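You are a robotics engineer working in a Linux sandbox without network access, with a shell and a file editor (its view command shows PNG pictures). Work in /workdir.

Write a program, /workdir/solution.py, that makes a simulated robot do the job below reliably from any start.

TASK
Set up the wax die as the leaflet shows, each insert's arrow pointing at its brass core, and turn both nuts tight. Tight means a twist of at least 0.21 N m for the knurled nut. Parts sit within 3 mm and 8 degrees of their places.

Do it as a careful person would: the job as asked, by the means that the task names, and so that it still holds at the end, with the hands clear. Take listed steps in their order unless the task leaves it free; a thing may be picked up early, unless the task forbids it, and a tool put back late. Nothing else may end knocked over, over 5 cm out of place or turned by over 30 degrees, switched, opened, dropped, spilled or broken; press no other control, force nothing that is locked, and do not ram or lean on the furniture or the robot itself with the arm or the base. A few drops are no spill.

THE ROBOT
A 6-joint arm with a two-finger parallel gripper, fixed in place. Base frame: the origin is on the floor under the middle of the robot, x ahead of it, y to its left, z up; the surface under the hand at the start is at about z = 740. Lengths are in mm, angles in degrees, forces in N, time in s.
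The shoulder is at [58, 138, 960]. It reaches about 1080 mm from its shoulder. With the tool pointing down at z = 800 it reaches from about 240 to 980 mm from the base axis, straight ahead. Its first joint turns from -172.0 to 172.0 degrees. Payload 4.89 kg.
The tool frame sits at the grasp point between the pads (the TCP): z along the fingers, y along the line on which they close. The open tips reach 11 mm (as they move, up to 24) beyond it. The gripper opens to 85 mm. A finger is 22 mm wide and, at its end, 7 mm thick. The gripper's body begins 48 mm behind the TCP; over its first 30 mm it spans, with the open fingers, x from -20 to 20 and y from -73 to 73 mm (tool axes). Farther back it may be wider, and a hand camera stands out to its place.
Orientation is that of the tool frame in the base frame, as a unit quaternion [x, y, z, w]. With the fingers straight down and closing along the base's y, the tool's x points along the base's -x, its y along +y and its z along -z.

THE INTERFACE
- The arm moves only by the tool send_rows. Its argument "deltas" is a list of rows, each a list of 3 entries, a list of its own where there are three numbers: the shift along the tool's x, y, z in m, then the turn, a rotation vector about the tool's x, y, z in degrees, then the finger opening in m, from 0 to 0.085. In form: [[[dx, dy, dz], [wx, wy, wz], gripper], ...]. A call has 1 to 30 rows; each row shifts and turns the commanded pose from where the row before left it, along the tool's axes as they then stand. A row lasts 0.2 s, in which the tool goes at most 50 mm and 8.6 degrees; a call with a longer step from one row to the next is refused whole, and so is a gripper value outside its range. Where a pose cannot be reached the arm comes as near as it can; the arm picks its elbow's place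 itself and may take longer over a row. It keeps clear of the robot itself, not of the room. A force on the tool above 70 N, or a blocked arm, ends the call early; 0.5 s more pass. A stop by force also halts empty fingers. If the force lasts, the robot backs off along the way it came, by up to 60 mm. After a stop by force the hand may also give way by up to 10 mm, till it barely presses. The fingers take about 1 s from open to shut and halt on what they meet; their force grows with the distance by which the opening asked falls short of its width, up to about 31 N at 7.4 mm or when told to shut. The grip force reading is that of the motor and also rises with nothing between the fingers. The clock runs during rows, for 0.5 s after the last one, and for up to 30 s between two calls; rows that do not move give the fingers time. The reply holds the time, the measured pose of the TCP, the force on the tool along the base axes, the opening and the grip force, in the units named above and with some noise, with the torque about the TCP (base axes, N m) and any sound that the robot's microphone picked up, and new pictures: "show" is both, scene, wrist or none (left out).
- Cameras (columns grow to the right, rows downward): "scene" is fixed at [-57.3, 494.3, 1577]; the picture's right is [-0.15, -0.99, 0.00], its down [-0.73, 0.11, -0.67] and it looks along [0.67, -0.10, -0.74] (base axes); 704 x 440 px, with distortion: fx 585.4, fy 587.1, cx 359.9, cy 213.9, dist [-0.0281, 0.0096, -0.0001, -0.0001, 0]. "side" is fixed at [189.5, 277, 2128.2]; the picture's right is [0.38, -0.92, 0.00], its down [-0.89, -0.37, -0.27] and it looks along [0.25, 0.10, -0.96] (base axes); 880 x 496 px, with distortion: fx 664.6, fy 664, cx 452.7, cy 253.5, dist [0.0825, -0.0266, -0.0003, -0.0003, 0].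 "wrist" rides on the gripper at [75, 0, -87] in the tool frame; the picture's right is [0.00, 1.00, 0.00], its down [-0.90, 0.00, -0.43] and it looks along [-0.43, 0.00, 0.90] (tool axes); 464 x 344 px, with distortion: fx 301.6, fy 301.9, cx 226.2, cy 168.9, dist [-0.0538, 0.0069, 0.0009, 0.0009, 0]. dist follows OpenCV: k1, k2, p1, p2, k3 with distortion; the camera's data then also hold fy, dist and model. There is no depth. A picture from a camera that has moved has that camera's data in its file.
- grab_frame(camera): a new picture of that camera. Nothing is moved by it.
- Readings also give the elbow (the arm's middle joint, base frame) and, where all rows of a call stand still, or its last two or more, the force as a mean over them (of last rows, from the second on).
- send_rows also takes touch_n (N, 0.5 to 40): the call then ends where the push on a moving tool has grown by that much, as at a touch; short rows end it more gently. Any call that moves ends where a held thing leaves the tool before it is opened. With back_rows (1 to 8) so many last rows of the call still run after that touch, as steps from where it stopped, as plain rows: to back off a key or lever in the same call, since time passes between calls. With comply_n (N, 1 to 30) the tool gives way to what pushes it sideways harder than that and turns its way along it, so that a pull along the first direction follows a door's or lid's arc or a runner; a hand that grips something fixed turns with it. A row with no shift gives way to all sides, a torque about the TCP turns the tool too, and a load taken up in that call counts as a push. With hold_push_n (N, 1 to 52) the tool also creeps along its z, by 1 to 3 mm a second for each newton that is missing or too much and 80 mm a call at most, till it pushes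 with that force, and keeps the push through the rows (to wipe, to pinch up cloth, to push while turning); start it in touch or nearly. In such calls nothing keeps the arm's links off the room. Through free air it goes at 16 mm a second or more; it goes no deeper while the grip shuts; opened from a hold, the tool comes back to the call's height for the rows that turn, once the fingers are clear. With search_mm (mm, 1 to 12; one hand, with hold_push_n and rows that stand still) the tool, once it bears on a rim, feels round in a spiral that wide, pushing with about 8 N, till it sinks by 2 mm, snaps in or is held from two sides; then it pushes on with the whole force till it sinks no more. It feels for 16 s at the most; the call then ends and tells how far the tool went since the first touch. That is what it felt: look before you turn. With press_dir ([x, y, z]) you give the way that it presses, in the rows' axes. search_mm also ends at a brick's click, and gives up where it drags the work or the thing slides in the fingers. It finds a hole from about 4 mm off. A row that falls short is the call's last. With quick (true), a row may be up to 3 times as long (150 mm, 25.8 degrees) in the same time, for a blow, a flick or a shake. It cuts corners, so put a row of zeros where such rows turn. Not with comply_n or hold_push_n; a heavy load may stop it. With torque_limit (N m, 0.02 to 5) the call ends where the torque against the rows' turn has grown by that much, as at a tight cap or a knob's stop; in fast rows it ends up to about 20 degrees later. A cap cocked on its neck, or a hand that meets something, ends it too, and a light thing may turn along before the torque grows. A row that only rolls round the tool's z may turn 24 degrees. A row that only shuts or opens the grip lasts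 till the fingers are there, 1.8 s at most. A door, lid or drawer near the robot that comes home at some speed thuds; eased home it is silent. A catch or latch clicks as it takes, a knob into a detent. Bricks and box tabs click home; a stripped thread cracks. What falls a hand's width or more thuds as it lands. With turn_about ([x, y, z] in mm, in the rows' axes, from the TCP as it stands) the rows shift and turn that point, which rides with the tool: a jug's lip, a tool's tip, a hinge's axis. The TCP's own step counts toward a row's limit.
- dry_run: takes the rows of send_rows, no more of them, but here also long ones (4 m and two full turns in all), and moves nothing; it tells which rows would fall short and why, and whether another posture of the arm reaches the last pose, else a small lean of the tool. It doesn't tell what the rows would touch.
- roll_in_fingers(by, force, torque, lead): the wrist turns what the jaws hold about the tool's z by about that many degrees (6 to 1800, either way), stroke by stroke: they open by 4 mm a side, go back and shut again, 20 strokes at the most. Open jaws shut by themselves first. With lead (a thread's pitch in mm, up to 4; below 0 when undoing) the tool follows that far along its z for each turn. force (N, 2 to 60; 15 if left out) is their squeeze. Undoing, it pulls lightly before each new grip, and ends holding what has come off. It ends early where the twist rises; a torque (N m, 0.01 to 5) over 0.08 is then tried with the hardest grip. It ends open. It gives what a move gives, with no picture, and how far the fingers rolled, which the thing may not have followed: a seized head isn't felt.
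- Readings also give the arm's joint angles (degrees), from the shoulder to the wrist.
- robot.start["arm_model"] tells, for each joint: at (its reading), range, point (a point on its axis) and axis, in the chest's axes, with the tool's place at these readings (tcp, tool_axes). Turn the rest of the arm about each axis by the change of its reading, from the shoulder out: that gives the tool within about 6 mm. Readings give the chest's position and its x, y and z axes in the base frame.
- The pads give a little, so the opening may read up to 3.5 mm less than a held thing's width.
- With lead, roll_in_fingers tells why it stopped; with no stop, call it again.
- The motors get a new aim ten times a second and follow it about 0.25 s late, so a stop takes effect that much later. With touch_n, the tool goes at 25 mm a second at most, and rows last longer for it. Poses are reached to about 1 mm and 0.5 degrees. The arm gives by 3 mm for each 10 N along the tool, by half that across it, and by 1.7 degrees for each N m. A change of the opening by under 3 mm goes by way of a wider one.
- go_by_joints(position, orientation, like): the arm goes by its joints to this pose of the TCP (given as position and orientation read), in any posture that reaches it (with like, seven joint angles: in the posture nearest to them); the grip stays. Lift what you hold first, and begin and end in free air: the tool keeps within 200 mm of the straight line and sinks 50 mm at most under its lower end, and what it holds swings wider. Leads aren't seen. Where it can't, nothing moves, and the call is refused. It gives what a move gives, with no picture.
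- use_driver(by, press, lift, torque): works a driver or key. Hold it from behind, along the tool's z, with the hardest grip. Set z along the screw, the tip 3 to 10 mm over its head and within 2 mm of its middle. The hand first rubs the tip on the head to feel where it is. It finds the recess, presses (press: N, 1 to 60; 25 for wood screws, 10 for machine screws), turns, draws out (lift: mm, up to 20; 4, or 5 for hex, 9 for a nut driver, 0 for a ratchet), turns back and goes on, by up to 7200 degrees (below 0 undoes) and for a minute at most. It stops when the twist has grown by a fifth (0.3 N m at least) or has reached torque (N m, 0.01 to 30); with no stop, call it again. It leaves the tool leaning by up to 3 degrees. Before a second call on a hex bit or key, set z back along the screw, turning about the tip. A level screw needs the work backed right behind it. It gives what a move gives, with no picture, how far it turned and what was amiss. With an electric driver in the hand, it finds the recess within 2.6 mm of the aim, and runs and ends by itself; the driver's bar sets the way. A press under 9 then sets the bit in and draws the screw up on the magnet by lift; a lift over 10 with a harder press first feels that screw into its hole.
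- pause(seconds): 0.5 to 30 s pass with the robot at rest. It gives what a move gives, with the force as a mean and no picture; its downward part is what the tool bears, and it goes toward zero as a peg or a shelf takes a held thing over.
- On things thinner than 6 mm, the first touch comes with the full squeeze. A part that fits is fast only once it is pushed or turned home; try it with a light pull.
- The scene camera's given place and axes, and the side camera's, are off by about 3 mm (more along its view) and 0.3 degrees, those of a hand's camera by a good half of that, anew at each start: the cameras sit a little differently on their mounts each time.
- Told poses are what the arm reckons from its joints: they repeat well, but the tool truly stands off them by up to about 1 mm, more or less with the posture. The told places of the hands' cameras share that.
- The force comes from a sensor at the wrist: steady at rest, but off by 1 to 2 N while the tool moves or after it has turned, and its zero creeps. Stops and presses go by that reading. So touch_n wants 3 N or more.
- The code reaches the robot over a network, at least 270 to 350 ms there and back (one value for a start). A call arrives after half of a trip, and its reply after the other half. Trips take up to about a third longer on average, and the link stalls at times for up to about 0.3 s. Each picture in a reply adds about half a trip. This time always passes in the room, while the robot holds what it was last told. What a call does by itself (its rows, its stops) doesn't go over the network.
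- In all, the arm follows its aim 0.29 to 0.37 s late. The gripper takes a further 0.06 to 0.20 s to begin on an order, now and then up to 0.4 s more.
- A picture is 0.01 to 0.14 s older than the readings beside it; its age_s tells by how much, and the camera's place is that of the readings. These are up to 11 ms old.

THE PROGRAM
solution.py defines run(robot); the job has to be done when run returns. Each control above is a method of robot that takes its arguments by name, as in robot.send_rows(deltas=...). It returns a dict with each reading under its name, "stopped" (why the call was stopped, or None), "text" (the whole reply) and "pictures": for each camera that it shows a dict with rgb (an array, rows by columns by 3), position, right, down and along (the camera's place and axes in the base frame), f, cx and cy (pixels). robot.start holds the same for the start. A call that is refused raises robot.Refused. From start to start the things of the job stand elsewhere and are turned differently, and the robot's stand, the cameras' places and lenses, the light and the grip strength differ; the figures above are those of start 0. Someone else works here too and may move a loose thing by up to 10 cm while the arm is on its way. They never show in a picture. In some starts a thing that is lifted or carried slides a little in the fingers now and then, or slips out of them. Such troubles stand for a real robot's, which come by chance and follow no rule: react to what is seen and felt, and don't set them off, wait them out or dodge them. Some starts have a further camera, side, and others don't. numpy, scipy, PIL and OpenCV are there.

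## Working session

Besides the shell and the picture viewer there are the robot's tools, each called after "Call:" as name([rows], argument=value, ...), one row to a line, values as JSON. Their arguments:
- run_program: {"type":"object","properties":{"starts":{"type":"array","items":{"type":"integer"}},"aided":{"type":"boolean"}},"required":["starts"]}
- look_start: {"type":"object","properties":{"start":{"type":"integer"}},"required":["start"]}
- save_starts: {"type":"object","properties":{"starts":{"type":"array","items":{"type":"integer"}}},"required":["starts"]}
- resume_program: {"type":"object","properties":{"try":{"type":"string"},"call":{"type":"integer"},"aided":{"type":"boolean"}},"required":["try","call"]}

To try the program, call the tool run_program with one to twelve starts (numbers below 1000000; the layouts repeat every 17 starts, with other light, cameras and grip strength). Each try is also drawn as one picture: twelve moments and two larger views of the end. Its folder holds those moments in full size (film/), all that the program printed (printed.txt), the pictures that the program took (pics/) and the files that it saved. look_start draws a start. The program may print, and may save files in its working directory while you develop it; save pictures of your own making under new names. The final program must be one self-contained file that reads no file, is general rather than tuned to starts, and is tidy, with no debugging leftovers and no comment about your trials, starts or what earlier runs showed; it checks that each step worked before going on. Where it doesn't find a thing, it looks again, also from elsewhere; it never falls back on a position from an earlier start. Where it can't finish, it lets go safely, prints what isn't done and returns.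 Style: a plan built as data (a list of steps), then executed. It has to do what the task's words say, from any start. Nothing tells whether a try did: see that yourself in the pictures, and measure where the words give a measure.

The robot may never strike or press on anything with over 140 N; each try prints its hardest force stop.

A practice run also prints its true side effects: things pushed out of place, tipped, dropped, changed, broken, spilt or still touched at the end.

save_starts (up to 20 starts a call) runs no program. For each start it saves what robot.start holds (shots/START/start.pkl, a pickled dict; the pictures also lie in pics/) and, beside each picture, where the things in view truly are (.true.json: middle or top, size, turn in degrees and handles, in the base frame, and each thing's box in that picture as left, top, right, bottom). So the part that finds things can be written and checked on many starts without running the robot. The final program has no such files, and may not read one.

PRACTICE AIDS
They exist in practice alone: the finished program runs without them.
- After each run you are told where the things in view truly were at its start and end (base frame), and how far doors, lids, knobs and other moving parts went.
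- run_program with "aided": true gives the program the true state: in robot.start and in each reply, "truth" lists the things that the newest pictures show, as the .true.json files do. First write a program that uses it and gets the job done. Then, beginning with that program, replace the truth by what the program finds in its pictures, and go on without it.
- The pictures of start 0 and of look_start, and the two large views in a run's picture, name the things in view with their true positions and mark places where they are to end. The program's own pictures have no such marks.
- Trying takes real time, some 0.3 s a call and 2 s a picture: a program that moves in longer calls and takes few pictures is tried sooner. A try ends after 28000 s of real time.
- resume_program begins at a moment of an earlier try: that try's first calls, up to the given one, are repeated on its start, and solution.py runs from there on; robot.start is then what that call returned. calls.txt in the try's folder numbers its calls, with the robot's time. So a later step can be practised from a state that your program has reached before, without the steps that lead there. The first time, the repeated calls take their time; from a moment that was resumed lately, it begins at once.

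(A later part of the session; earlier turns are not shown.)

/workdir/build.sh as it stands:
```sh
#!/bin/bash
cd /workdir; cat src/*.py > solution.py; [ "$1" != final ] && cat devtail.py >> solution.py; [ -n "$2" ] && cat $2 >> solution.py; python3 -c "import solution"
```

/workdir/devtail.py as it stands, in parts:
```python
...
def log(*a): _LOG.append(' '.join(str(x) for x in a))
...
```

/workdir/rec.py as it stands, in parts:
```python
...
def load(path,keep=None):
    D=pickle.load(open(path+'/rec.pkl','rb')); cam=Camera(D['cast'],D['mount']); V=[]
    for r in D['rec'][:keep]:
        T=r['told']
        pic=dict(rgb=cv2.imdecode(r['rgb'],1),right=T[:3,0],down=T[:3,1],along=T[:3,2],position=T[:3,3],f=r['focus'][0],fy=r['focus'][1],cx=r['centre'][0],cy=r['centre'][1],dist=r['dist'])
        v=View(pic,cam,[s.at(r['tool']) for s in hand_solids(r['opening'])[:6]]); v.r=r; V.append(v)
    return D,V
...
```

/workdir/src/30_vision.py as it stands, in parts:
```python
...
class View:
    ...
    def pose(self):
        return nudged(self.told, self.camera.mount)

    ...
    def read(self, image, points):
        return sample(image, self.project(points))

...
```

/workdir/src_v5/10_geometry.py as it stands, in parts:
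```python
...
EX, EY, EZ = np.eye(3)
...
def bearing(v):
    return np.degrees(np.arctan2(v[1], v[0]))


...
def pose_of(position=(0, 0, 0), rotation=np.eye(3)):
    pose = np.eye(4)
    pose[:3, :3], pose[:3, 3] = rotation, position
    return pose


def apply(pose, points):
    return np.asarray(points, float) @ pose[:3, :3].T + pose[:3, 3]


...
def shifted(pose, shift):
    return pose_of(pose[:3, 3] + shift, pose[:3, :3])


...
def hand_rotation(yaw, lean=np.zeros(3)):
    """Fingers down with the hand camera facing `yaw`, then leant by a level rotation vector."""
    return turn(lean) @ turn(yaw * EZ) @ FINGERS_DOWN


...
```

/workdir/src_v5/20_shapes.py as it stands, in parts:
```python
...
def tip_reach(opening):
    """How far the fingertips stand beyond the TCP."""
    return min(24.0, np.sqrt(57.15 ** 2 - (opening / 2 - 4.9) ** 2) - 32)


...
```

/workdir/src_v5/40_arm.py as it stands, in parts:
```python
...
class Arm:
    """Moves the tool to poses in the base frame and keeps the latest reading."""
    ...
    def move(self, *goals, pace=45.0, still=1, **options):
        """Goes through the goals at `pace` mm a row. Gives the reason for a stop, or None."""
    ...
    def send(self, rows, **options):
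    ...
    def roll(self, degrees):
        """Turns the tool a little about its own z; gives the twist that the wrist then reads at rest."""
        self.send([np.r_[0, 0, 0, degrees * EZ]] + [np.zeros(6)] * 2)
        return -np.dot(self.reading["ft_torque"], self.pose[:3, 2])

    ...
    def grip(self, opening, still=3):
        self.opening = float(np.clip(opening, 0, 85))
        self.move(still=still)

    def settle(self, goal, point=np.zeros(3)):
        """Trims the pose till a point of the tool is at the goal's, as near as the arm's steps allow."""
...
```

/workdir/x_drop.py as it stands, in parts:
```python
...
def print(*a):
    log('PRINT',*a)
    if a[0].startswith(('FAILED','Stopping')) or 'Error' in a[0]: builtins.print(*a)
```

Call:
run_program(starts=[102,103,104,105,106,107,108,109,110,111,112,113], aided=false)

```text
start 102: the program ran to its end; ended at 1545 s after 582 calls; force stops 0; side effects: none; picture: runs/021_start102/film.png
truly, at the start (base frame, mm): ring core middle [504.0, 722.0, 757.0], turned -146.0 degrees; guide dowel middle [553.0, 219.0, 756.0], turned -144.0 degrees; head insert middle [438.0, 652.0, 756.0], turned 176.0 degrees; ring core middle [481.0, 690.0, 757.0], turned -31.0 degrees; guide dowel middle [610.0, 270.0, 756.0], turned -115.0 degrees; head insert middle [648.0, 512.0, 756.0], turned 101.0 degrees; upper die half middle [461.0, 334.0, 748.0], turned -34.0 degrees; nozzle bush middle [586.0, 522.0, 752.0], turned -120.0 degrees; knurled nut middle [571.0, 148.0, 748.0], turned 65.0 degrees; knurled nut middle [794.0, 136.0, 748.0], turned 61.0 degrees; brass thumb nut middle [919.0, -205.0, 747.0], turned -45.0 degrees
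truly, at the end (base frame, mm): ring core middle [601.0, 410.0, 773.0], turned -151.0 degrees; guide dowel middle [597.0, 437.0, 772.0], turned 111.0 degrees; head insert middle [649.0, 388.0, 772.0], turned -45.0 degrees; ring core middle [636.0, 375.0, 773.0], turned -35.0 degrees; guide dowel middle [641.0, 348.0, 772.0], turned -30.0 degrees; head insert middle [589.0, 397.0, 772.0], turned 135.0 degrees; upper die half middle [619.0, 392.0, 778.0], turned -45.0 degrees; nozzle bush middle [619.0, 392.0, 786.0], turned 165.0 degrees; knurled nut middle [571.0, 441.0, 794.0], turned 29.0 degrees; knurled nut middle [667.0, 344.0, 794.0], turned 31.0 degrees; parts block middle [481.0, 559.0, 749.0], turned -45.0 degrees
Trying again: a move stopped in row 11: the held thing left the tool
Nut tightened to 0.29 N m
Nut tightened to 0.27 N m
The wax die is set up and both nuts are tight.
real 1771 cpu 130

start 103: the program ran to its end; ended at 1120 s after 309 calls; force stops 0; side effects: none; picture: runs/021_start103/film.png
truly, at the start (base frame, mm): ring core middle [541.0, 605.0, 757.0], turned -71.0 degrees; guide dowel middle [369.0, 302.0, 756.0], turned -3.0 degrees; head insert middle [400.0, 539.0, 756.0], turned 100.0 degrees; ring core middle [621.0, 472.0, 757.0], turned 79.0 degrees; guide dowel middle [431.0, 633.0, 756.0], turned -127.0 degrees; head insert middle [691.0, 430.0, 756.0], turned 149.0 degrees; upper die half middle [537.0, 274.0, 748.0], turned -48.0 degrees; nozzle bush middle [718.0, 392.0, 752.0], turned -65.0 degrees; knurled nut middle [723.0, -29.0, 748.0], turned 51.0 degrees; knurled nut middle [745.0, 204.0, 748.0], turned -19.0 degrees
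truly, at the end (base frame, mm): ring core middle [601.0, 340.0, 773.0], turned -76.0 degrees; guide dowel middle [597.0, 366.0, 772.0], turned 82.0 degrees; head insert middle [650.0, 317.0, 772.0], turned -45.0 degrees; ring core middle [637.0, 304.0, 773.0], turned 83.0 degrees; guide dowel middle [641.0, 277.0, 772.0], turned -41.0 degrees; head insert middle [588.0, 326.0, 772.0], turned 135.0 degrees; upper die half middle [619.0, 322.0, 778.0], turned -45.0 degrees; nozzle bush middle [619.0, 322.0, 786.0], turned -131.0 degrees; knurled nut middle [667.0, 274.0, 794.0], turned 25.0 degrees; knurled nut middle [571.0, 370.0, 794.0], turned -46.0 degrees; parts block middle [481.0, 488.0, 749.0], turned -45.0 degrees
Nut tightened to 0.36 N m
Nut tightened to 0.37 N m
The wax die is set up and both nuts are tight.
real 1398 cpu 153

start 104: the program ran to its end; ended at 1124 s after 309 calls; force stops 0; side effects: none; picture: runs/021_start104/film.png
truly, at the start (base frame, mm): ring core middle [601.0, 657.0, 757.0], turned 38.0 degrees; guide dowel middle [822.0, 356.0, 756.0], turned 6.0 degrees; head insert middle [585.0, 559.0, 762.0], turned 45.0 degrees; ring core middle [661.0, 559.0, 763.0], turned -45.0 degrees; guide dowel middle [720.0, 462.0, 756.0], turned 138.0 degrees; head insert middle [613.0, 449.0, 756.0], turned 52.0 degrees; upper die half middle [697.0, 152.0, 748.0], turned -142.0 degrees; nozzle bush middle [412.0, 437.0, 752.0], turned 113.0 degrees; knurled nut middle [823.0, 202.0, 748.0], turned -14.0 degrees; knurled nut middle [879.0, 246.0, 748.0], turned -17.0 degrees; parts block middle [587.0, 523.0, 749.0], turned -45.0 degrees
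truly, at the end (base frame, mm): ring core middle [743.0, 339.0, 773.0], turned 43.0 degrees; guide dowel middle [747.0, 312.0, 772.0], turned 81.0 degrees; head insert middle [694.0, 362.0, 772.0], turned 135.0 degrees; ring core middle [707.0, 375.0, 773.0], turned -51.0 degrees; guide dowel middle [703.0, 402.0, 772.0], turned -148.0 degrees; head insert middle [755.0, 352.0, 772.0], turned -45.0 degrees; upper die half middle [726.0, 357.0, 778.0], turned -45.0 degrees; nozzle bush middle [726.0, 357.0, 786.0], turned 49.0 degrees; knurled nut middle [677.0, 405.0, 794.0], turned -48.0 degrees; knurled nut middle [773.0, 309.0, 794.0], turned -51.0 degrees; parts block middle [587.0, 523.0, 749.0], turned -45.0 degrees
Nut tightened to 0.33 N m
Nut tightened to 0.30 N m
The wax die is set up and both nuts are tight.
real 1249 cpu 123

start 105: the program ran to its end; ended at 1534 s after 439 calls; force stops 0; side effects: none; picture: runs/021_start105/film.png
truly, at the start (base frame, mm): ring core middle [626.0, 796.0, 757.0], turned -169.0 degrees; guide dowel middle [725.0, 325.0, 756.0], turned -157.0 degrees; head insert middle [553.0, 735.0, 756.0], turned -133.0 degrees; ring core middle [670.0, 678.0, 757.0], turned -70.0 degrees; guide dowel middle [850.0, 450.0, 756.0], turned -124.0 degrees; head insert middle [604.0, 552.0, 762.0], turned 43.0 degrees; upper die half middle [602.0, 257.0, 748.0], turned -141.0 degrees; nozzle bush middle [459.0, 615.0, 752.0], turned -165.0 degrees; knurled nut middle [845.0, 212.0, 748.0], turned -56.0 degrees; knurled nut middle [835.0, 288.0, 748.0], turned -17.0 degrees; cast oval ring middle [369.0, 699.0, 746.0], turned -86.0 degrees; cast ribbed ring middle [398.0, 644.0, 744.0], turned -132.0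 degrees; broken ring middle [358.0, 770.0, 744.0], turned 148.0 degrees; broken ring middle [412.0, 742.0, 744.0], turned 143.0 degrees; cast signet ring middle [441.0, 686.0, 743.0], turned 14.0 degrees; cast ribbed ring middle [396.0, 810.0, 744.0], turned 179.0 degrees
truly, at the end (base frame, mm): ring core middle [743.0, 410.0, 773.0], turned 77.0 degrees; guide dowel middle [747.0, 383.0, 772.0], turned 70.0 degrees; head insert middle [755.0, 423.0, 772.0], turned -44.0 degrees; ring core middle [707.0, 445.0, 773.0], turned -75.0 degrees; guide dowel middle [703.0, 473.0, 772.0], turned 131.0 degrees; head insert middle [695.0, 433.0, 772.0], turned 135.0 degrees; upper die half middle [725.0, 428.0, 778.0], turned -45.0 degrees; nozzle bush middle [724.0, 428.0, 786.0], turned 119.0 degrees; knurled nut middle [773.0, 380.0, 794.0], turned -89.0 degrees; knurled nut middle [677.0, 476.0, 794.0], turned -52.0 degrees; parts block middle [568.0, 555.0, 749.0], turned -47.0 degrees
Trying again: a move stopped in row 26: the held thing left the tool
Nut tightened to 0.36 N m
Nut tightened to 0.32 N m
The wax die is set up and both nuts are tight.
real 1811 cpu 268

start 106: the program ran to its end; ended at 1954 s after 656 calls; force stops 0; side effects: none; picture: runs/021_start106/film.png
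truly, at the start (base frame, mm): ring core middle [629.0, 676.0, 757.0], turned -93.0 degrees; guide dowel middle [734.0, 611.0, 756.0], turned -162.0 degrees; head insert middle [496.0, 627.0, 762.0], turned 41.0 degrees; ring core middle [722.0, 542.0, 757.0], turned -127.0 degrees; guide dowel middle [558.0, 762.0, 756.0], turned -38.0 degrees; head insert middle [624.0, 535.0, 764.0], turned -14.0 degrees; upper die half middle [626.0, 257.0, 748.0], turned 110.0 degrees; nozzle bush middle [646.0, 441.0, 760.0], turned 170.0 degrees; knurled nut middle [964.0, 274.0, 748.0], turned -173.0 degrees; knurled nut middle [864.0, 356.0, 748.0], turned 95.0 degrees; parts block middle [496.0, 591.0, 749.0], turned -49.0 degrees; cast ribbed ring middle [363.0, 679.0, 744.0], turned -132.0 degrees
truly, at the end (base frame, mm): ring core middle [672.0, 481.0, 773.0], turned -101.0 degrees; guide dowel middle [711.0, 419.0, 772.0], turned 152.0 degrees; head insert middle [720.0, 458.0, 772.0], turned -44.0 degrees; ring core middle [707.0, 445.0, 773.0], turned -131.0 degrees; guide dowel middle [667.0, 507.0, 772.0], turned 38.0 degrees; head insert middle [659.0, 468.0, 772.0], turned 135.0 degrees; upper die half middle [689.0, 464.0, 778.0], turned 135.0 degrees; nozzle bush middle [689.0, 464.0, 786.0], turned 86.0 degrees; knurled nut middle [738.0, 415.0, 794.0], turned 146.0 degrees; knurled nut middle [641.0, 511.0, 794.0], turned 57.0 degrees; parts block middle [496.0, 591.0, 749.0], turned -49.0 degrees
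Trying again: the ring core isn't in the fingers as it should be
Trying again: a move stopped in row 17: the held thing left the tool
Nut tightened to 0.30 N m
Nut tightened to 0.30 N m
The wax die is set up and both nuts are tight.
real 3088 cpu 661

start 107: the program ran to its end; ended at 1407 s after 539 calls; force stops 0; side effects: none; picture: runs/021_start107/film.png
truly, at the start (base frame, mm): ring core middle [450.0, 759.0, 757.0], turned 87.0 degrees; guide dowel middle [514.0, 350.0, 756.0], turned -147.0 degrees; head insert middle [529.0, 429.0, 756.0], turned -119.0 degrees; ring core middle [613.0, 601.0, 757.0], turned -86.0 degrees; guide dowel middle [543.0, 524.0, 764.0], turned 86.0 degrees; head insert middle [643.0, 579.0, 756.0], turned 23.0 degrees; upper die half middle [827.0, 212.0, 748.0], turned 43.0 degrees; nozzle bush middle [429.0, 403.0, 752.0], turned -61.0 degrees; knurled nut middle [636.0, 309.0, 748.0], turned -163.0 degrees; knurled nut middle [885.0, 361.0, 748.0], turned -159.0 degrees
truly, at the end (base frame, mm): ring core middle [636.0, 446.0, 773.0], turned 92.0 degrees; guide dowel middle [640.0, 419.0, 772.0], turned -72.0 degrees; head insert middle [649.0, 459.0, 772.0], turned -45.0 degrees; ring core middle [601.0, 481.0, 773.0], turned -41.0 degrees; guide dowel middle [596.0, 508.0, 772.0], turned 70.0 degrees; head insert middle [588.0, 468.0, 772.0], turned 135.0 degrees; upper die half middle [619.0, 464.0, 778.0], turned 135.0 degrees; nozzle bush middle [618.0, 464.0, 786.0], turned -126.0 degrees; knurled nut middle [570.0, 511.0, 794.0], turned 170.0 degrees; knurled nut middle [667.0, 415.0, 794.0], turned 174.0 degrees; parts block middle [481.0, 630.0, 749.0], turned -45.0 degrees
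Nut tightened to 0.28 N m
Nut tightened to 0.27 N m
The wax die is set up and both nuts are tight.
real 1631 cpu 118

start 108: the program ran to its end; ended at 1761 s after 636 calls; force stops 0; side effects: none; picture: runs/021_start108/film.png
truly, at the start (base frame, mm): ring core middle [633.0, 635.0, 763.0], turned -43.0 degrees; guide dowel middle [699.0, 370.0, 756.0], turned 177.0 degrees; head insert middle [687.0, 675.0, 756.0], turned 173.0 degrees; ring core middle [760.0, 506.0, 757.0], turned 90.0 degrees; guide dowel middle [670.0, 740.0, 756.0], turned 163.0 degrees; head insert middle [620.0, 452.0, 756.0], turned -139.0 degrees; upper die half middle [959.0, 169.0, 748.0], turned -144.0 degrees; nozzle bush middle [716.0, 263.0, 752.0], turned 179.0 degrees; knurled nut middle [860.0, 196.0, 748.0], turned 27.0 degrees; knurled nut middle [915.0, 305.0, 748.0], turned 66.0 degrees; parts block middle [599.0, 560.0, 749.0], turned -43.0 degrees
truly, at the end (base frame, mm): ring core middle [742.0, 410.0, 773.0], turned -49.0 degrees; guide dowel middle [738.0, 437.0, 772.0], turned -108.0 degrees; head insert middle [791.0, 388.0, 772.0], turned -45.0 degrees; ring core middle [778.0, 375.0, 773.0], turned 96.0 degrees; guide dowel middle [782.0, 348.0, 772.0], turned -122.0 degrees; head insert middle [730.0, 397.0, 772.0], turned 135.0 degrees; upper die half middle [760.0, 392.0, 778.0], turned -45.0 degrees; nozzle bush middle [760.0, 392.0, 786.0], turned 114.0 degrees; knurled nut middle [712.0, 441.0, 794.0], turned -3.0 degrees; knurled nut middle [808.0, 344.0, 794.0], turned 26.0 degrees; parts block middle [599.0, 560.0, 749.0], turned -43.0 degrees
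Trying again: a move stopped in row 8: the held thing left the tool
Nut tightened to 0.28 N m
Nut tightened to 0.28 N m
The wax die is set up and both nuts are tight.
real 1964 cpu 222

start 109: the program ran to its end; ended at 1209 s after 331 calls; force stops 0; side effects: none; picture: runs/021_start109/film.png
truly, at the start (base frame, mm): ring core middle [559.0, 537.0, 757.0], turned 63.0 degrees; guide dowel middle [579.0, 524.0, 744.0], turned -17.0 degrees; head insert middle [558.0, 615.0, 756.0], turned -152.0 degrees; ring core middle [597.0, 591.0, 757.0], turned 127.0 degrees; guide dowel middle [562.0, 478.0, 764.0], turned 18.0 degrees; head insert middle [425.0, 515.0, 762.0], turned 44.0 degrees; upper die half middle [491.0, 249.0, 748.0], turned -3.0 degrees; nozzle bush middle [518.0, 687.0, 752.0], turned 44.0 degrees; knurled nut middle [760.0, 203.0, 748.0], turned -86.0 degrees; knurled nut middle [916.0, 292.0, 748.0], turned 39.0 degrees
truly, at the end (base frame, mm): ring core middle [637.0, 375.0, 773.0], turned 68.0 degrees; guide dowel middle [641.0, 348.0, 772.0], turned 27.0 degrees; head insert middle [649.0, 388.0, 772.0], turned -45.0 degrees; ring core middle [601.0, 410.0, 773.0], turned 122.0 degrees; guide dowel middle [597.0, 437.0, 772.0], turned -166.0 degrees; head insert middle [588.0, 398.0, 772.0], turned 135.0 degrees; upper die half middle [619.0, 393.0, 778.0], turned -45.0 degrees; nozzle bush middle [619.0, 393.0, 786.0], turned -20.0 degrees; knurled nut middle [667.0, 344.0, 794.0], turned -110.0 degrees; knurled nut middle [571.0, 441.0, 794.0], turned 15.0 degrees; parts block middle [389.0, 518.0, 749.0], turned -46.0 degrees
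Nut tightened to 0.30 N m
Nut tightened to 0.34 N m
The wax die is set up and both nuts are tight.
real 1585 cpu 235

start 110: the program ran to its end; ended at 1643 s after 589 calls; force stops 0; side effects: none; picture: runs/021_start110/film.png
truly, at the start (base frame, mm): ring core middle [596.0, 627.0, 757.0], turned -47.0 degrees; guide dowel middle [747.0, 399.0, 764.0], turned -25.0 degrees; head insert middle [527.0, 401.0, 756.0], turned -160.0 degrees; ring core middle [691.0, 540.0, 763.0], turned -42.0 degrees; guide dowel middle [756.0, 434.0, 756.0], turned 65.0 degrees; head insert middle [655.0, 500.0, 762.0], turned 48.0 degrees; upper die half middle [773.0, 130.0, 748.0], turned 0.0 degrees; nozzle bush middle [665.0, 400.0, 749.0], turned 9.0 degrees; knurled nut middle [843.0, 20.0, 748.0], turned -115.0 degrees; knurled nut middle [947.0, 192.0, 748.0], turned 119.0 degrees; cast ribbed ring middle [433.0, 538.0, 744.0], turned -132.0 degrees; cast oval ring middle [404.0, 593.0, 746.0], turned -86.0 degrees
truly, at the end (base frame, mm): ring core middle [778.0, 304.0, 773.0], turned -42.0 degrees; guide dowel middle [738.0, 366.0, 772.0], turned 60.0 degrees; head insert middle [791.0, 317.0, 772.0], turned -45.0 degrees; ring core middle [742.0, 339.0, 773.0], turned -36.0 degrees; guide dowel middle [782.0, 277.0, 772.0], turned -30.0 degrees; head insert middle [730.0, 327.0, 772.0], turned 135.0 degrees; upper die half middle [760.0, 321.0, 778.0], turned -45.0 degrees; nozzle bush middle [760.0, 321.0, 786.0], turned -158.0 degrees; knurled nut middle [808.0, 274.0, 794.0], turned -142.0 degrees; knurled nut middle [712.0, 370.0, 794.0], turned 82.0 degrees; parts block middle [619.0, 500.0, 749.0], turned -42.0 degrees
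Nut tightened to 0.25 N m
Nut tightened to 0.23 N m
The wax die is set up and both nuts are tight.
real 1972 cpu 184

start 111: the program ran to its end; ended at 1481 s after 528 calls; force stops 0; side effects: none; picture: runs/021_start111/film.png
truly, at the start (base frame, mm): ring core middle [537.0, 602.0, 757.0], turned -140.0 degrees; guide dowel middle [496.0, 420.0, 756.0], turned -129.0 degrees; head insert middle [469.0, 578.0, 756.0], turned -172.0 degrees; ring core middle [661.0, 560.0, 763.0], turned -45.0 degrees; guide dowel middle [590.0, 657.0, 756.0], turned -33.0 degrees; head insert middle [623.0, 521.0, 762.0], turned 45.0 degrees; upper die half middle [544.0, 251.0, 748.0], turned -17.0 degrees; nozzle bush middle [622.0, 600.0, 758.0], turned 111.0 degrees; knurled nut middle [777.0, 155.0, 748.0], turned -22.0 degrees; knurled nut middle [879.0, 358.0, 748.0], turned 19.0 degrees
truly, at the end (base frame, mm): ring core middle [743.0, 340.0, 773.0], turned -135.0 degrees; guide dowel middle [747.0, 313.0, 772.0], turned -54.0 degrees; head insert middle [755.0, 353.0, 772.0], turned -45.0 degrees; ring core middle [707.0, 375.0, 773.0], turned -50.0 degrees; guide dowel middle [703.0, 402.0, 772.0], turned 44.0 degrees; head insert middle [694.0, 362.0, 772.0], turned 135.0 degrees; upper die half middle [725.0, 358.0, 778.0], turned 135.0 degrees; nozzle bush middle [724.0, 358.0, 786.0], turned 56.0 degrees; knurled nut middle [773.0, 309.0, 794.0], turned -62.0 degrees; knurled nut middle [677.0, 405.0, 794.0], turned -21.0 degrees; parts block middle [587.0, 524.0, 749.0], turned -45.0 degrees
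Nut tightened to 0.29 N m
Nut tightened to 0.30 N m
The wax die is set up and both nuts are tight.
real 1752 cpu 117

start 112: the program ran to its end; ended at 1699 s after 588 calls; force stops 0; side effects: none; picture: runs/021_start112/film.png
truly, at the start (base frame, mm): ring core middle [799.0, 694.0, 757.0], turned -37.0 degrees; guide dowel middle [648.0, 425.0, 756.0], turned -34.0 degrees; head insert middle [555.0, 582.0, 756.0], turned 68.0 degrees; ring core middle [794.0, 524.0, 757.0], turned 124.0 degrees; guide dowel middle [747.0, 215.0, 756.0], turned 42.0 degrees; head insert middle [803.0, 455.0, 756.0], turned 52.0 degrees; upper die half middle [618.0, 277.0, 748.0], turned -126.0 degrees; nozzle bush middle [843.0, 436.0, 752.0], turned -59.0 degrees; knurled nut middle [785.0, 25.0, 748.0], turned 143.0 degrees; knurled nut middle [1058.0, 122.0, 748.0], turned 153.0 degrees
truly, at the end (base frame, mm): ring core middle [813.0, 339.0, 773.0], turned 9.0 degrees; guide dowel middle [817.0, 313.0, 772.0], turned 41.0 degrees; head insert middle [826.0, 352.0, 772.0], turned -45.0 degrees; ring core middle [778.0, 375.0, 773.0], turned 120.0 degrees; guide dowel middle [773.0, 402.0, 772.0], turned -63.0 degrees; head insert middle [765.0, 362.0, 772.0], turned 135.0 degrees; upper die half middle [796.0, 357.0, 778.0], turned 135.0 degrees; nozzle bush middle [796.0, 357.0, 786.0], turned -143.0 degrees; knurled nut middle [747.0, 405.0, 794.0], turned 114.0 degrees; knurled nut middle [843.0, 309.0, 794.0], turned 153.0 degrees; parts block middle [657.0, 524.0, 749.0], turned -45.0 degrees
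Trying again: the knurled nut isn't in the fingers as it should be
Nut tightened to 0.29 N m
Nut tightened to 0.30 N m
The wax die is set up and both nuts are tight.
real 1953 cpu 210

start 113: the program ran to its end; ended at 1549 s after 567 calls; force stops 0; side effects: none; picture: runs/021_start113/film.png
truly, at the start (base frame, mm): ring core middle [510.0, 564.0, 763.0], turned -43.0 degrees; guide dowel middle [560.0, 722.0, 756.0], turned 16.0 degrees; head insert middle [472.0, 524.0, 762.0], turned 47.0 degrees; ring core middle [651.0, 480.0, 757.0], turned -43.0 degrees; guide dowel middle [718.0, 270.0, 764.0], turned 15.0 degrees; head insert middle [581.0, 435.0, 764.0], turned 19.0 degrees; upper die half middle [696.0, 129.0, 748.0], turned 26.0 degrees; nozzle bush middle [712.0, 384.0, 752.0], turned 175.0 degrees; knurled nut middle [792.0, 63.0, 748.0], turned 173.0 degrees; knurled nut middle [894.0, 143.0, 748.0], turned 164.0 degrees; cast ribbed ring middle [327.0, 573.0, 744.0], turned -132.0 degrees; parts block middle [475.0, 488.0, 749.0], turned -43.0 degrees; cast oval ring middle [298.0, 628.0, 746.0], turned -86.0 degrees; cast signet ring middle [370.0, 616.0, 743.0], turned 14.0 degrees; broken ring middle [341.0, 671.0, 744.0], turned 143.0 degrees; cast oval ring middle [411.0, 656.0, 746.0], turned -123.0 degrees
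truly, at the end (base frame, mm): ring core middle [637.0, 375.0, 773.0], turned -38.0 degrees; guide dowel middle [676.0, 313.0, 772.0], turned 101.0 degrees; head insert middle [685.0, 352.0, 772.0], turned -45.0 degrees; ring core middle [672.0, 339.0, 773.0], turned -32.0 degrees; guide dowel middle [633.0, 402.0, 772.0], turned 39.0 degrees; head insert middle [624.0, 362.0, 772.0], turned 135.0 degrees; upper die half middle [655.0, 357.0, 778.0], turned -45.0 degrees; nozzle bush middle [655.0, 358.0, 786.0], turned 100.0 degrees; knurled nut middle [606.0, 405.0, 794.0], turned 146.0 degrees; knurled nut middle [702.0, 309.0, 794.0], turned 136.0 degrees; parts block middle [475.0, 488.0, 749.0], turned -44.0 degrees
Trying again: a move stopped in row 8: the held thing left the tool
Nut tightened to 0.28 N m
Nut tightened to 0.29 N m
The wax die is set up and both nuts are tight.
real 1807 cpu 144
```

```bash
cd /workdir; cat t14.py; python3 t14.py runs/021_start110 | cut -c1-250 | tail -40; python3 -c "
import pickle
d=pickle.load(open('runs/021_start110/rec.pkl','rb'))['start']; print(d.keys()); print(d['text'][:600])"
```

```text
import re,sys,pickle,numpy as np
for run in sys.argv[1:]:
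    D=pickle.load(open(run+'/rec.pkl','rb'))
    L=open(run+'/log.txt').read().split('\n')
    idx=[i for i,l in enumerate(L) if l.startswith('STEP turn') or l.startswith('STEP check')]
    if len(idx)<3: continue
    print('==',run)
    for a,b in zip(idx,idx[1:]):
        n0=int(re.search(r'#(\d+)',L[a]).group(1))
        rows=[];first=True;pos=None
        for l in L[a:b]:
            if 'wrench' in l: break
            m=re.search(r'\} (\[.*?\]) F .* M \[.*, (.*?)\] o (\S+) (\S+)',l)
            if m: rows.append((float(m.group(2)),float(m.group(4))>5)); pos=np.array(eval(m.group(1)))
        def yaw(recs):
            for r in recs:
                for t in r['truth'] or []:
                    if t['name']=='knurled nut' and np.linalg.norm((t['centre']-pos)[:2])<8: return t['yaw']*(1 if t['tilt']<90 else 1)
        y0=yaw([r for r in D['rec'] if r['n']<=n0][::-1]); y1=yaw(D['rec'][::-1])
        print(' turned',(y0-y1)%360,'empty',[m for m,g in rows if not g][-8:-1],'first stroke',[m for m,g in rows if g])
== runs/021_start110
dict_keys(['stopped', 'text', 'time', 'position', 'orientation', 'ft_force', 'ft_torque', 'opening', 'finger_force', 'joint angles', 'elbow', 'chest position', 'chest axes', 'pictures', 'arm_model'])
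time: 0.0
position: [335.1, 299.3, 1075.7]
orientation: [0.0, 1.0, 0.0, 0.0]
ft_force: [0.0, 0.0, 0.0]
ft_torque: [0.0, 0.0, 0.0]
opening: 85.3
finger_force: 0.1
joint angles: [28.2, -14.2, 0.0, 112.2, 98.0, 90.0, 28.2]
elbow: [-35.0, -43.0, 1372.0]
chest position: [0.1, -0.1, 960.0]
chest axes: [[1.0, 0.0, 0.0], [0.0, 1.0, 0.0], [0.0, 0.0, 1.0]]Traceback (most recent call last):
  File "/workdir/t14.py", line 20, in <module>
    print(' turned',(y0-y1)%360,'empty',[m for m,g in rows if not g][-8:-1],'first stroke',[m for m,g in rows if g])
                     ~~^~~
TypeError: unsupported operand type(s) for -: 'NoneType' and 'NoneType'
```

View /workdir/runs/021_start110/film.png

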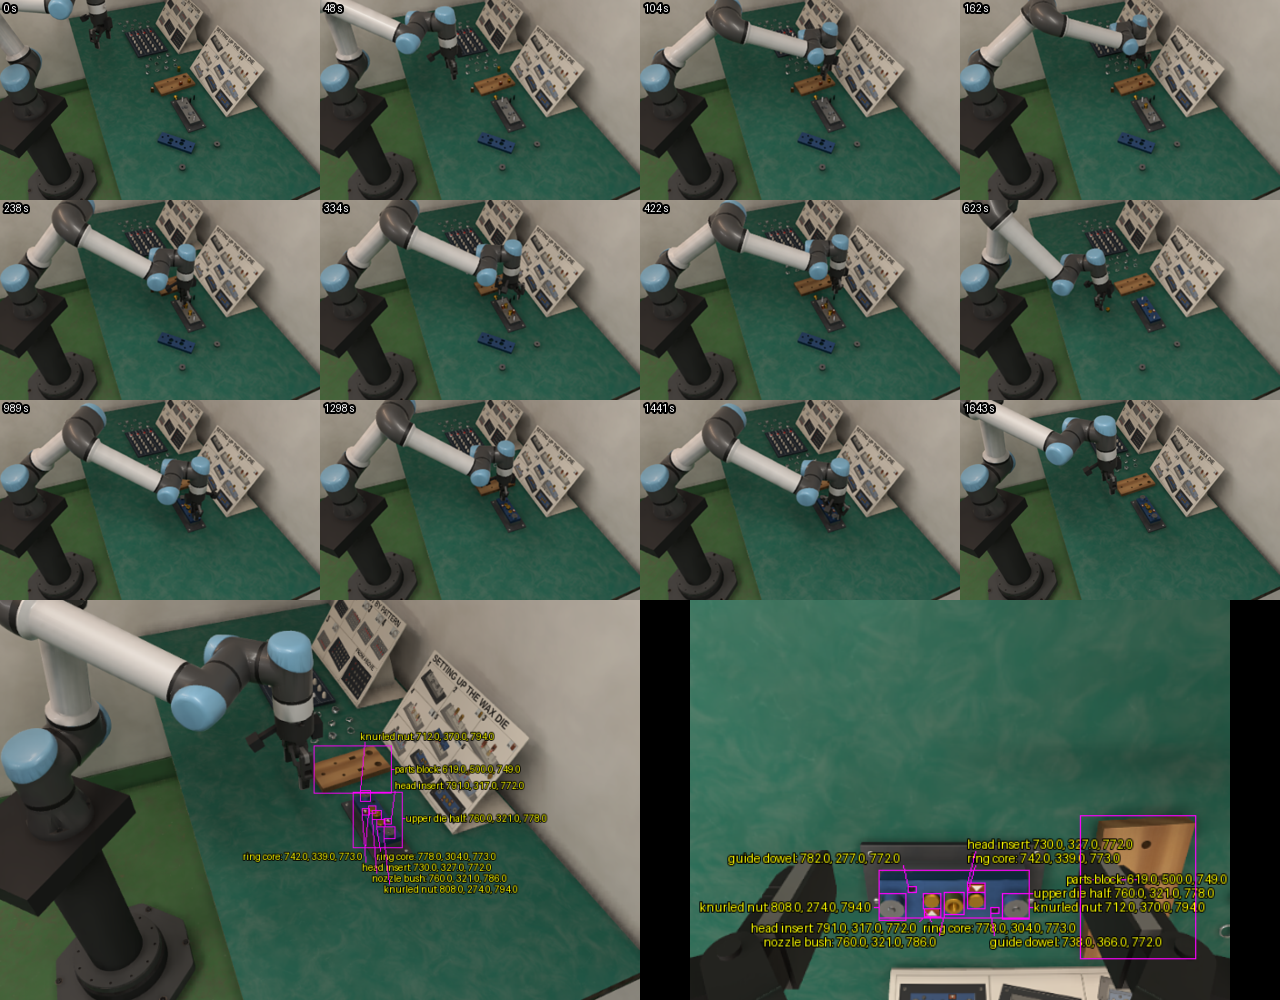

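```bash
cd /workdir && cat > t35.py <<'E'
import re,sys,numpy as np
for run in sys.argv[1:]:
    L=open('runs/'+run+'/log.txt').read().split('\n'); print('==',run)
    rows=[];on=False
    for l in L:
        if ' roll ' in l: print(l[:330]); 
        if l.startswith('STEP turn'): on=True; print(l); rows=[]
        if not on: continue
        if 'wrench' in l: print(l,'F',max(g for m,g in rows),'empty',[round(m*100) for m,g in rows if g<5][-8:],'held',[round(m*100) for m,g in rows if g>5]); rows=[]
        m=re.search(r'\} (\[.*?\]) F .* M \[.*, (.*?)\] o (\S+) (\S+)',l)
        if m: rows.append((float(m.group(2)),float(m.group(4))))
E
python3 t35.py 021_start110 021_start107 | sed 's/, / /g'
```

```text
== 021_start110
    #244 t778.8 roll {'by': 1800 'force': 25 'torque': 0.21 'lead': 1.25} [712.5 369.9 817.7] F [2.86 -6.85 -4.57] M [0.95 0.53 0.08] o 41.8 0.1 fingers rolled: 1070.0 | strokes: 7
    #245 t843.8 roll {'by': 1090.0 'force': 25 'torque': 0.21 'lead': 1.25} [712.7 370.0 815.2] F [3.1 -6.45 -4.51] M [1.01 0.57 0.09] o 41.8 0.0 fingers rolled: 900.0 | strokes: 6
    #246 t871.6 roll {'by': 190.0 'force': 25 'torque': 0.21 'lead': 1.25} [712.2 370.1 815.0] F [0.51 1.15 0.0] M [-0.2 0.1 -0.01] o 41.8 0.1 fingers rolled: 190.0 | strokes: 3
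    #269 t989.5 roll {'by': 1800 'force': 25 'torque': 0.21 'lead': 1.25} [808.2 273.7 818.8] F [3.19 -7.55 -4.75] M [1.17 0.57 0.07] o 42.1 0.1 fingers rolled: 1080.0 | strokes: 7
    #270 t1053.9 roll {'by': 1080.0 'force': 25 'torque': 0.21 'lead': 1.25} [808.1 273.7 816.2] F [2.73 -7.18 -5.09] M [1.11 0.59 0.07] o 42.1 0.0 fingers rolled: 900.0 | strokes: 6
    #271 t1072.2 roll {'by': 180.0 'force': 25 'torque': 0.21 'lead': 1.25} [808.5 273.9 815.7] F [2.68 -7.33 -4.82] M [1.13 0.51 0.06] o 42.1 0.0 fingers rolled: 180.0 | strokes: 2
STEP turn the first nut tight #276 cpu 181
 wrench 0.18 F 20.3 empty [0 0 -1 -1 -4 -3 -3 0] held [-3 -3 0 4 5 7 5 5 2 -2 7 12 14 15 16 16 8 10 12 11 9 1 10 16 19]
 wrench 0.22 F 20.2 empty [-1 -1 -1 -5 -5 -5 0] held [-5 -3 -2 15 19 15 15 11 6 5 7 1 -1 9 17 21 15 13 13 11 11 7 -1 11 15]
 wrench 0.22 F 20.2 empty [0 0 0 -4 -4 -4 -2] held [-5 0 -5 6 16 20 17 8 11 13 5 5 0 -1 13 18 15 14 17 12 13 7 5 -4 16]
 wrench 0.25 F 20.4 empty [-2 -3 -2 -5 -6 -6 -1] held [-5 4 4 -6 13 21 19 13 17 11 9 7 0 -4 11 15 20 17 11 14 13 9 2 2 9]
 wrench 0.21 F 20.2 empty [0 -1 -1 -5 -4 -4 -2] held [-3 0 2 -5 3 14 19 17 16 9 13 7 3 -5 9 20 18 15 15 9 9 8 4 3 2]
STEP turn the second nut tight #439 cpu 181
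 wrench 0.23 F 20.6 empty [2 2 1 2 -1 -1 -2 1] held [-3 4 0 6 8 10 14 17 27 16 15 13 13 12 8 9 0 12 23 24 14 16 21 10 11]
 wrench 0.22 F 20.6 empty [2 3 3 -2 -2 -1 2] held [2 14 13 10 7 5 3 -3 18 20 20 21 15 13 9 9 9 0 17 26 23 18 18 13 15]
 wrench 0.23 F 20.6 empty [1 2 1 -2 -3 -1 -2 1] held [3 18 20 16 7 7 4 2 6 19 22 18 17 14 15 11 9 4 4 21 26 23 19 16 19]
 wrench 0.23 F 20.5 empty [0 0 1 -4 -3 -2 -4 0] held [2 17 17 20 15 11 8 1 -2 11 25 20 15 18 14 14 8 7 -2 13 24 20 23 16 14]
== 021_start107
    #226 t644.3 roll {'by': 1800 'force': 25 'torque': 0.21 'lead': 1.25} [570.8 511.0 818.3] F [-2.73 -1.0 -0.46] M [0.06 -0.67 -0.34] o 41.6 0.0 fingers rolled: 1050.0 | strokes: 7
    #227 t708.0 roll {'by': 1110.0 'force': 25 'torque': 0.21 'lead': 1.25} [570.7 511.0 816.8] F [-3.25 -0.73 -0.29] M [0.05 -0.78 -0.32] o 41.3 0.0 fingers rolled: 900.0 | strokes: 6
    #228 t735.4 roll {'by': 210.0 'force': 25 'torque': 0.21 'lead': 1.25} [570.8 511.4 816.1] F [0.56 0.46 -0.37] M [-0.07 0.07 0.0] o 41.3 0.1 fingers rolled: 210.0 | strokes: 3
    #248 t846.5 roll {'by': 1800 'force': 25 'torque': 0.21 'lead': 1.25} [667.0 414.7 817.6] F [-3.73 -1.12 0.31] M [0.06 -0.88 -0.36] o 41.3 0.1 fingers rolled: 1060.0 | strokes: 7
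    #249 t910.5 roll {'by': 1100.0 'force': 25 'torque': 0.21 'lead': 1.25} [666.6 414.8 814.9] F [-3.07 -0.34 0.3] M [-0.03 -0.75 -0.35] o 41.3 0.1 fingers rolled: 900.0 | strokes: 6
    #250 t937.9 roll {'by': 200.0 'force': 25 'torque': 0.21 'lead': 1.25} [666.9 414.7 814.3] F [-0.3 -0.89 -0.4] M [0.11 -0.05 -0.02] o 41.3 0.0 fingers rolled: 200.0 | strokes: 3
STEP turn the first nut tight #255 cpu 116
 wrench 0.27 F 27.4 empty [1 1 1 2 15 15 15 0] held [16 16 15 17 21 20 29 23 19 19 13 12 20 29 34 33 19 28 20 13 11 6 2 4 16]
 wrench 0.27 F 27.3 empty [-1 -1 -1 15 14 15 -1] held [10 22 11 19 29 35 31 28 31 26 22 13 7 6 18 28 35 22 21 21 13 4 8 -5 6]
 wrench 0.24 F 27.2 empty [-1 -1 -1 15 15 15 15 -3] held [16 25 18 13 22 27 35 29 24 22 25 17 11 10 3 23 27 30 22 18 16 8 1 -4 1]
 wrench 0.28 F 27.2 empty [-2 -1 -1 14 14 14 15 -2] held [16 28 22 16 11 25 34 32 32 27 18 18 16 6 3 20 22 34 28 25 20 10 7 0 -6]
STEP turn the second nut tight #388 cpu 116
 wrench 0.26 F 27.4 empty [-1 -1 -1 15 16 15 14 0] held [14 19 20 23 23 24 20 19 13 12 24 25 32 35 26 25 23 11 17 12 2 -5 12 20 25]
 wrench 0.27 F 27.3 empty [-1 -2 15 14 15 15 15 -1] held [12 13 21 36 33 31 27 31 26 15 14 5 13 25 31 33 18 20 12 16 9 5 -1 11 27]
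 wrench 0.25 F 27.4 empty [-2 -2 -2 14 14 14 -3] held [10 17 8 26 33 36 32 26 23 16 19 10 7 17 28 30 22 26 16 12 2 -1 -3 5 16]
 wrench 0.27 F 27.3 empty [-1 -2 -2 14 14 14 -1] held [12 21 12 21 34 41 34 34 30 23 14 10 10 8 25 25 28 25 20 16 14 2 -3 -7 13]
```

```bash
cd /workdir && grep -n "" runs/021_start110/calls.txt | sed -n 274,280p | cut -c1-150; python3 - <<'E' > x_nut.py
import pickle,numpy as np
D=pickle.load(open('runs/021_start110/rec.pkl','rb'))
print('\n\n_AM=',repr({k:np.array(v).tolist() for k,v in D['start']['arm_model'].items()}))
print('_DIE=np.array(',D['die'].tolist(),')')
print('''
def run(robot):
    robot.start['arm_model']=_AM
    arm=Arm(robot); facing=bearing(_DIE[:3,1])
    def yaw(p):
        for cam in ('wrist','scene'):
            T=[t for t in robot.grab_frame(camera=cam)['truth'] if t['name']=='knurled nut' and np.linalg.norm((t['centre']-p)[:2])<8]
            if T: return T[0]['yaw']
    for x in (-68,68):
        nut=apply(_DIE,(x,0,15+16+8)); place=nut+(8-10+tip_reach(28))*EZ
        start=pose_of(place,hand_rotation(facing+36)); arm.opening=38
        arm.move(shifted(arm.pose,30*EZ),shifted(start,60*EZ),still=3); arm.move(start,pace=3,touch_n=6)
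        def begin():
            arm.grip(38,still=4); arm.move(start); arm.settle(start); e=np.mean([arm.roll(0) for _ in range(2)]); arm.grip(0,still=4); return e
        def slow(n=24,each=False):
            e=begin(); out=[]
            for i in range(n):
                t=arm.roll(3)-e; out.append(f'{t*100:.0f}'+(f'@{yaw(nut):.0f}' if each else ''))
            builtins.print('slow',' '.join(out),'yaw',yaw(nut))
        def fast(step,side=0,**k):
            e=begin()
            if side: arm.send([np.r_[0,side,0,0,0,0]]+[np.zeros(6)]*2); builtins.print('side',arm.reading['ft_force'],arm.reading['opening'])
            st=arm.send([np.r_[0,0,0,0,0,step]]*int(72/step),**k)
            builtins.print('fast',step,side,k,st and st[:60],f"{-np.dot(arm.reading['ft_torque'],arm.pose[:3,2])-e:.2f}",'yaw',yaw(nut))
        builtins.print('yaw',yaw(nut))
        slow(each=True); slow(); slow()
        fast(8); fast(24); fast(24); fast(24); fast(24,torque_limit=0.25); fast(24,torque_limit=0.3); fast(24,torque_limit=0.35)
        fast(8,3); fast(8,6); fast(24)
        arm.grip(38,still=4)
''')
E
./build.sh dev x_nut.py
```

```text
274:274 1080.4 s grab_frame
275:275 1084.6 s send_rows
276:276 1085.0 s grab_frame
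277:277 1090.1 s send_rows
278:278 1093.0 s send_rows
279:279 1094.4 s send_rows
280:280 1096.1 s send_rows
```

Call:
resume_program(try="021_start110", call=276, aided=true)

```text
start 110: the program ran to its end; ended at 1729 s after 392 calls; force stops 0; side effects: none; picture: runs/022_start110/film.png
truly, at the start (base frame, mm): ring core middle [596.0, 627.0, 757.0], turned -47.0 degrees; guide dowel middle [747.0, 399.0, 764.0], turned -25.0 degrees; head insert middle [527.0, 401.0, 756.0], turned -160.0 degrees; ring core middle [691.0, 540.0, 763.0], turned -42.0 degrees; guide dowel middle [756.0, 434.0, 756.0], turned 65.0 degrees; head insert middle [655.0, 500.0, 762.0], turned 48.0 degrees; upper die half middle [773.0, 130.0, 748.0], turned 0.0 degrees; nozzle bush middle [665.0, 400.0, 749.0], turned 9.0 degrees; knurled nut middle [843.0, 20.0, 748.0], turned -115.0 degrees; knurled nut middle [947.0, 192.0, 748.0], turned 119.0 degrees; cast ribbed ring middle [433.0, 538.0, 744.0], turned -132.0 degrees; cast oval ring middle [404.0, 593.0, 746.0], turned -86.0 degrees
truly, at the end (base frame, mm): ring core middle [778.0, 304.0, 773.0], turned -42.0 degrees; guide dowel middle [738.0, 366.0, 772.0], turned 60.0 degrees; head insert middle [791.0, 317.0, 772.0], turned -45.0 degrees; ring core middle [742.0, 339.0, 773.0], turned -36.0 degrees; guide dowel middle [782.0, 277.0, 772.0], turned -30.0 degrees; head insert middle [730.0, 327.0, 772.0], turned 135.0 degrees; upper die half middle [760.0, 321.0, 778.0], turned -45.0 degrees; nozzle bush middle [760.0, 321.0, 786.0], turned -158.0 degrees; knurled nut middle [808.0, 274.0, 794.0], turned -143.0 degrees; knurled nut middle [712.0, 370.0, 794.0], turned 82.0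 degrees; parts block middle [619.0, 500.0, 749.0], turned -42.0 degrees; leaflet middle [865.0, 594.0, 873.0], turned -45.0 degrees
yaw 110.0
slow 5@107 3@104 -4@101 9@99 15@96 11@95 10@95 4@95 4@95 13@95 18@93 19@91 20@89 28@88 26@88 21@88 21@88 15@88 14@87 11@87 6@87 3@87 18@87 28@87 yaw 87.0
slow 2 -2 15 24 19 23 16 12 11 10 6 3 14 18 23 24 18 15 12 14 9 7 13 24 yaw 85.0
slow 5 5 1 18 26 21 19 18 11 9 7 6 4 18 19 20 19 19 14 8 11 6 6 21 yaw 83.0
fast 8 0 {} None 0.21 yaw 83.0
fast 24 0 {} None 0.21 yaw 83.0
fast 24 0 {} None 0.13 yaw 83.0
fast 24 0 {} None 0.15 yaw 82.0
fast 24 0 {'torque_limit': 0.25} stopped in row 3: the torque grew by the amount asked; the c -0.06 yaw 82.0
fast 24 0 {'torque_limit': 0.3} None 0.08 yaw 82.0
fast 24 0 {'torque_limit': 0.35} None 0.05 yaw 82.0
side [7.6, -1.3, -0.4] 28.1
fast 8 3 {} None 0.13 yaw 82.0
side [17.8, -0.3, -0.3] 28.1
fast 8 6 {} None 0.04 yaw 82.0
fast 24 0 {} None 0.13 yaw 82.0
yaw -122.0
slow 5@-123 5@-123 10@-125 12@-127 16@-130 20@-132 24@-133 29@-135 23@-136 18@-136 16@-136 19@-137 17@-137 13@-137 12@-137 2@-137 12@-137 18@-137 26@-137 18@-137 18@-138 24@-138 12@-138 17@-138 yaw -138.0
slow 18 16 18 16 10 5 2 11 20 23 25 20 16 17 12 10 2 16 22 26 22 20 15 17 yaw -140.0
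slow 19 15 14 13 7 8 1 2 24 25 17 20 16 11 11 13 6 -0 20 27 26 20 24 16 yaw -141.0
fast 8 0 {} None 0.20 yaw -142.0
fast 24 0 {} None 0.20 yaw -142.0
fast 24 0 {} None 0.23 yaw -142.0
fast 24 0 {} None 0.21 yaw -142.0
fast 24 0 {'torque_limit': 0.25} stopped in row 2: the torque grew by the amount asked; the c 0.01 yaw -142.0
fast 24 0 {'torque_limit': 0.3} None 0.21 yaw -142.0
fast 24 0 {'torque_limit': 0.35} None 0.22 yaw -142.0
side [5.6, 0.1, 0.2] 27.4
fast 8 3 {} None 0.21 yaw -142.0
side [19.3, -2.0, 0.2] 27.4
fast 8 6 {} None 0.19 yaw -142.0
fast 24 0 {} None 0.20 yaw -143.0
```

```bash
cd /workdir && W=150 ./lg 021_start106 021_start105 | grep -v wrench
```

```text
== 021_start106
PRINT Trying again: the ring core isn't in the fingers as it should be
ROUND #64 ring core [628. 676. 757.] core[721.7 542.9 756.5] s0.73 TRUE []
 seated [-0.2 0.1 0.2] s1.05 
 inspect #72 core[721.7 542.9 756.5] s0.73 -> core[721.8 543.1 756.8] s0.76 
 seated [ 0. -0. -0.1] s1.07 
 inspect #98 insert[623.2 534.8 764. ] s0.63 -> insert[623.4 534.8 763.7] s0.65 
 pick yaw/lean 76 [-0. -0. 0.] w18 o30 gap23.9 cost14.1 
 seated [-0.5 0.2 -0.5] s1.10 
 inspect #119 insert[495.5 627.5 761.6] s0.79 -> insert[496.1 627.3 762.1] s0.85 
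 pick yaw/lean 131 [-0. 0. 0.] w18 o30 gap8.2 cost1.5 
 seated [ 0.1 0.1 -0.4] s1.12 
 inspect #140 dowel[556.5 762.3 755.8] s0.81 -> dowel[557.4 762.4 755.7] s0.87 
 pick yaw/lean 50 [ 7. -6. 0.] w8 o20 gap19 cost2 STAGE
 inspect #156 dowel[477. 378.4 756. ] s1.00 -> dowel[476.2 379.4 755.8] s0.88 
 seated [ 0. -0.4 -0.9] s1.11 
 inspect #179 dowel[733.8 611.9 755.4] s0.86 -> dowel[733.9 611.7 755.6] s0.88 
 pick yaw/lean 50 [ 7. -6. 0.] w8 o20 gap18.9 cost2 STAGE
 inspect #195 dowel[477. 378.4 756. ] s1.00 -> dowel[476.1 379.7 756.2] s0.88 
PRINT Trying again: a move stopped in row 17: the held thing left the tool
ROUND #223 guide dowel [476. 380. 756.] dowel[658.4 397.2 744. ] t90 s0.50 TRUE []
 inspect #237 dowel[658.4 397.2 744. ] t90 s0.50 -> dowel[658.9 397.5 743.8] t90 s0.75 
 pick yaw/lean 46 [ 26. -25. 0.] w8 o20 gap0.7 cost20.3 STAGE
 inspect #255 dowel[477. 378.4 756. ] s1.00 -> dowel[477.6 378.8 755.8] s0.87 
 seated [-0. 0.3 -0.5] s1.08 
 inspect #278 half[625.3 257.8 747.6] s0.84 -> half[625.8 257.3 748. ] s1.00 
 seated [-0.6 0.4 0.1] s1.10 
 inspect #299 bush[645.2 440.7 759.6] s0.94 -> bush[645. 440.6 760.1] s0.89 
 seated [-0.1 -0.2 0.2] s1.19 
 inspect #319 nut[863.4 356.3 747.8] s0.90 -> nut[863.9 356.6 747.9] s0.96 
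 seated [-0.1 -0.1 0.1] s1.12 
 inspect #344 nut[963.9 274.2 747.5] s0.81 -> nut[964.1 273.7 747.9] s0.98 
 pick yaw/lean 50 [ 7. -6. 0.] w28 o40 gap2.2 cost6.9 STAGE
 inspect #362 nut[540.6 357.2 748. ] s1.00 -> nut[540.5 356.1 748.3] s0.92 
 seated [-0. -0. 0.1] s1.17 
PRINT Nut tightened to 0.30 N m
PRINT Nut tightened to 0.30 N m
 seated [-0.6 0.3 -0.3] s1.06 
 seated [-0.2 -0.1 0.1] s1.20 
 seated [-0.2 -0. -0.1] s1.15 
 seated [-0.1 0.2 0.2] s1.14 
PRINT The wax die is set up and both nuts are tight.
== 021_start105
 pick yaw/lean 50 [ 7. -6. 0.] w20 o32 gap18.4 cost2 STAGE
 inspect #53 core[704.4 151.7 757. ] s1.00 -> core[705.1 151.5 756.9] s0.84 
 seated [ 0.3 -0. -0.4] s1.13 
 inspect #75 core[625.4 796.3 757.2] s0.82 -> core[626.4 796.1 756.4] s0.83 
 pick yaw/lean 50 [ 14. -12. 0.] w20 o32 gap16.3 cost4.3 STAGE
PRINT Trying again: a move stopped in row 26: the held thing left the tool
ROUND #122 ring core [626. 796. 756.] core[704.6 334.6 749.8] t90.1 s0.78 TRUE []
 inspect #136 core[704.6 334.6 749.8] t90.1 s0.78 -> core[704.6 334.1 749.8] t89.9 s0.92 
 pick yaw/lean 22 [ 14. -33. 0.] w20 o32 gap0.7 cost16.4 STAGE
 inspect #154 core[704.4 151.7 757. ] s1.00 -> core[703.7 151.1 756.5] s0.83 
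 seated [-0.3 0.5 -0.3] s1.13 
 inspect #175 insert[603.6 550.7 762.4] s0.84 -> insert[604.2 551.6 761.7] s0.82 
 pick yaw/lean 133 [-0. 0. 0.] w18 o30 gap7.8 cost1.6 
 seated [-0.1 0.5 -0.1] s1.12 
 inspect #196 insert[552.5 734.8 756.2] s0.60 -> insert[553. 734.4 755.9] s0.88 
 pick yaw/lean -42 [ 0. -0. 0.] w18 o30 gap19.9 cost1.6 
 seated [ 0.3 -0. -0. ] s1.12 
 inspect #217 dowel[850.2 450.5 755.5] s0.85 -> dowel[850.2 450.3 755.6] s0.89 
 seated [-0.3 -0.1 0.2] s1.09 
 inspect #246 dowel[725.5 324.6 756. ] s0.75 -> dowel[743.9 319.1 743.7] t90 s0.81 
 pick yaw/lean -11 [ -8. -44. 0.] w8 o14 gap0.7 cost24.3 STAGE
 inspect #265 dowel[704.4 151.7 756. ] s1.00 -> dowel[704.2 151.6 756.2] s0.88 
 seated [ 0.1 -0.2 0.3] s1.07 
 inspect #287 half[601.6 257.1 748.3] s0.97 -> half[601.8 257.2 747.8] s1.02 
 seated [-0.4 0.2 0. ] s1.13 
 inspect #308 bush[458.5 614.3 752.1] s0.89 -> bush[459. 614.5 751.8] s0.95 
 seated [ 0.1 -0.3 -0.1] s1.21 
 inspect #328 nut[835.9 287.7 748. ] s0.93 -> nut[835.2 287.5 748.3] s0.97 
 seated [-0.2 -0.1 0.7] s1.17 
 inspect #353 nut[844.4 212.5 748.2] s0.89 -> nut[844.4 212.2 748. ] s0.96 
 seated [-0.2 -0.3 0.5] s1.16 
PRINT Nut tightened to 0.36 N m
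PRINT Nut tightened to 0.32 N m
 seated [-0.3 0.4 -0.1] s1.10 
 seated [-0.2 -0.2 -0.3] s1.21 
 seated [-0.3 -0. 0.2] s1.16 
 seated [-0.1 -0.1 -0. ] s1.18 
PRINT The wax die is set up and both nuts are tight.
```

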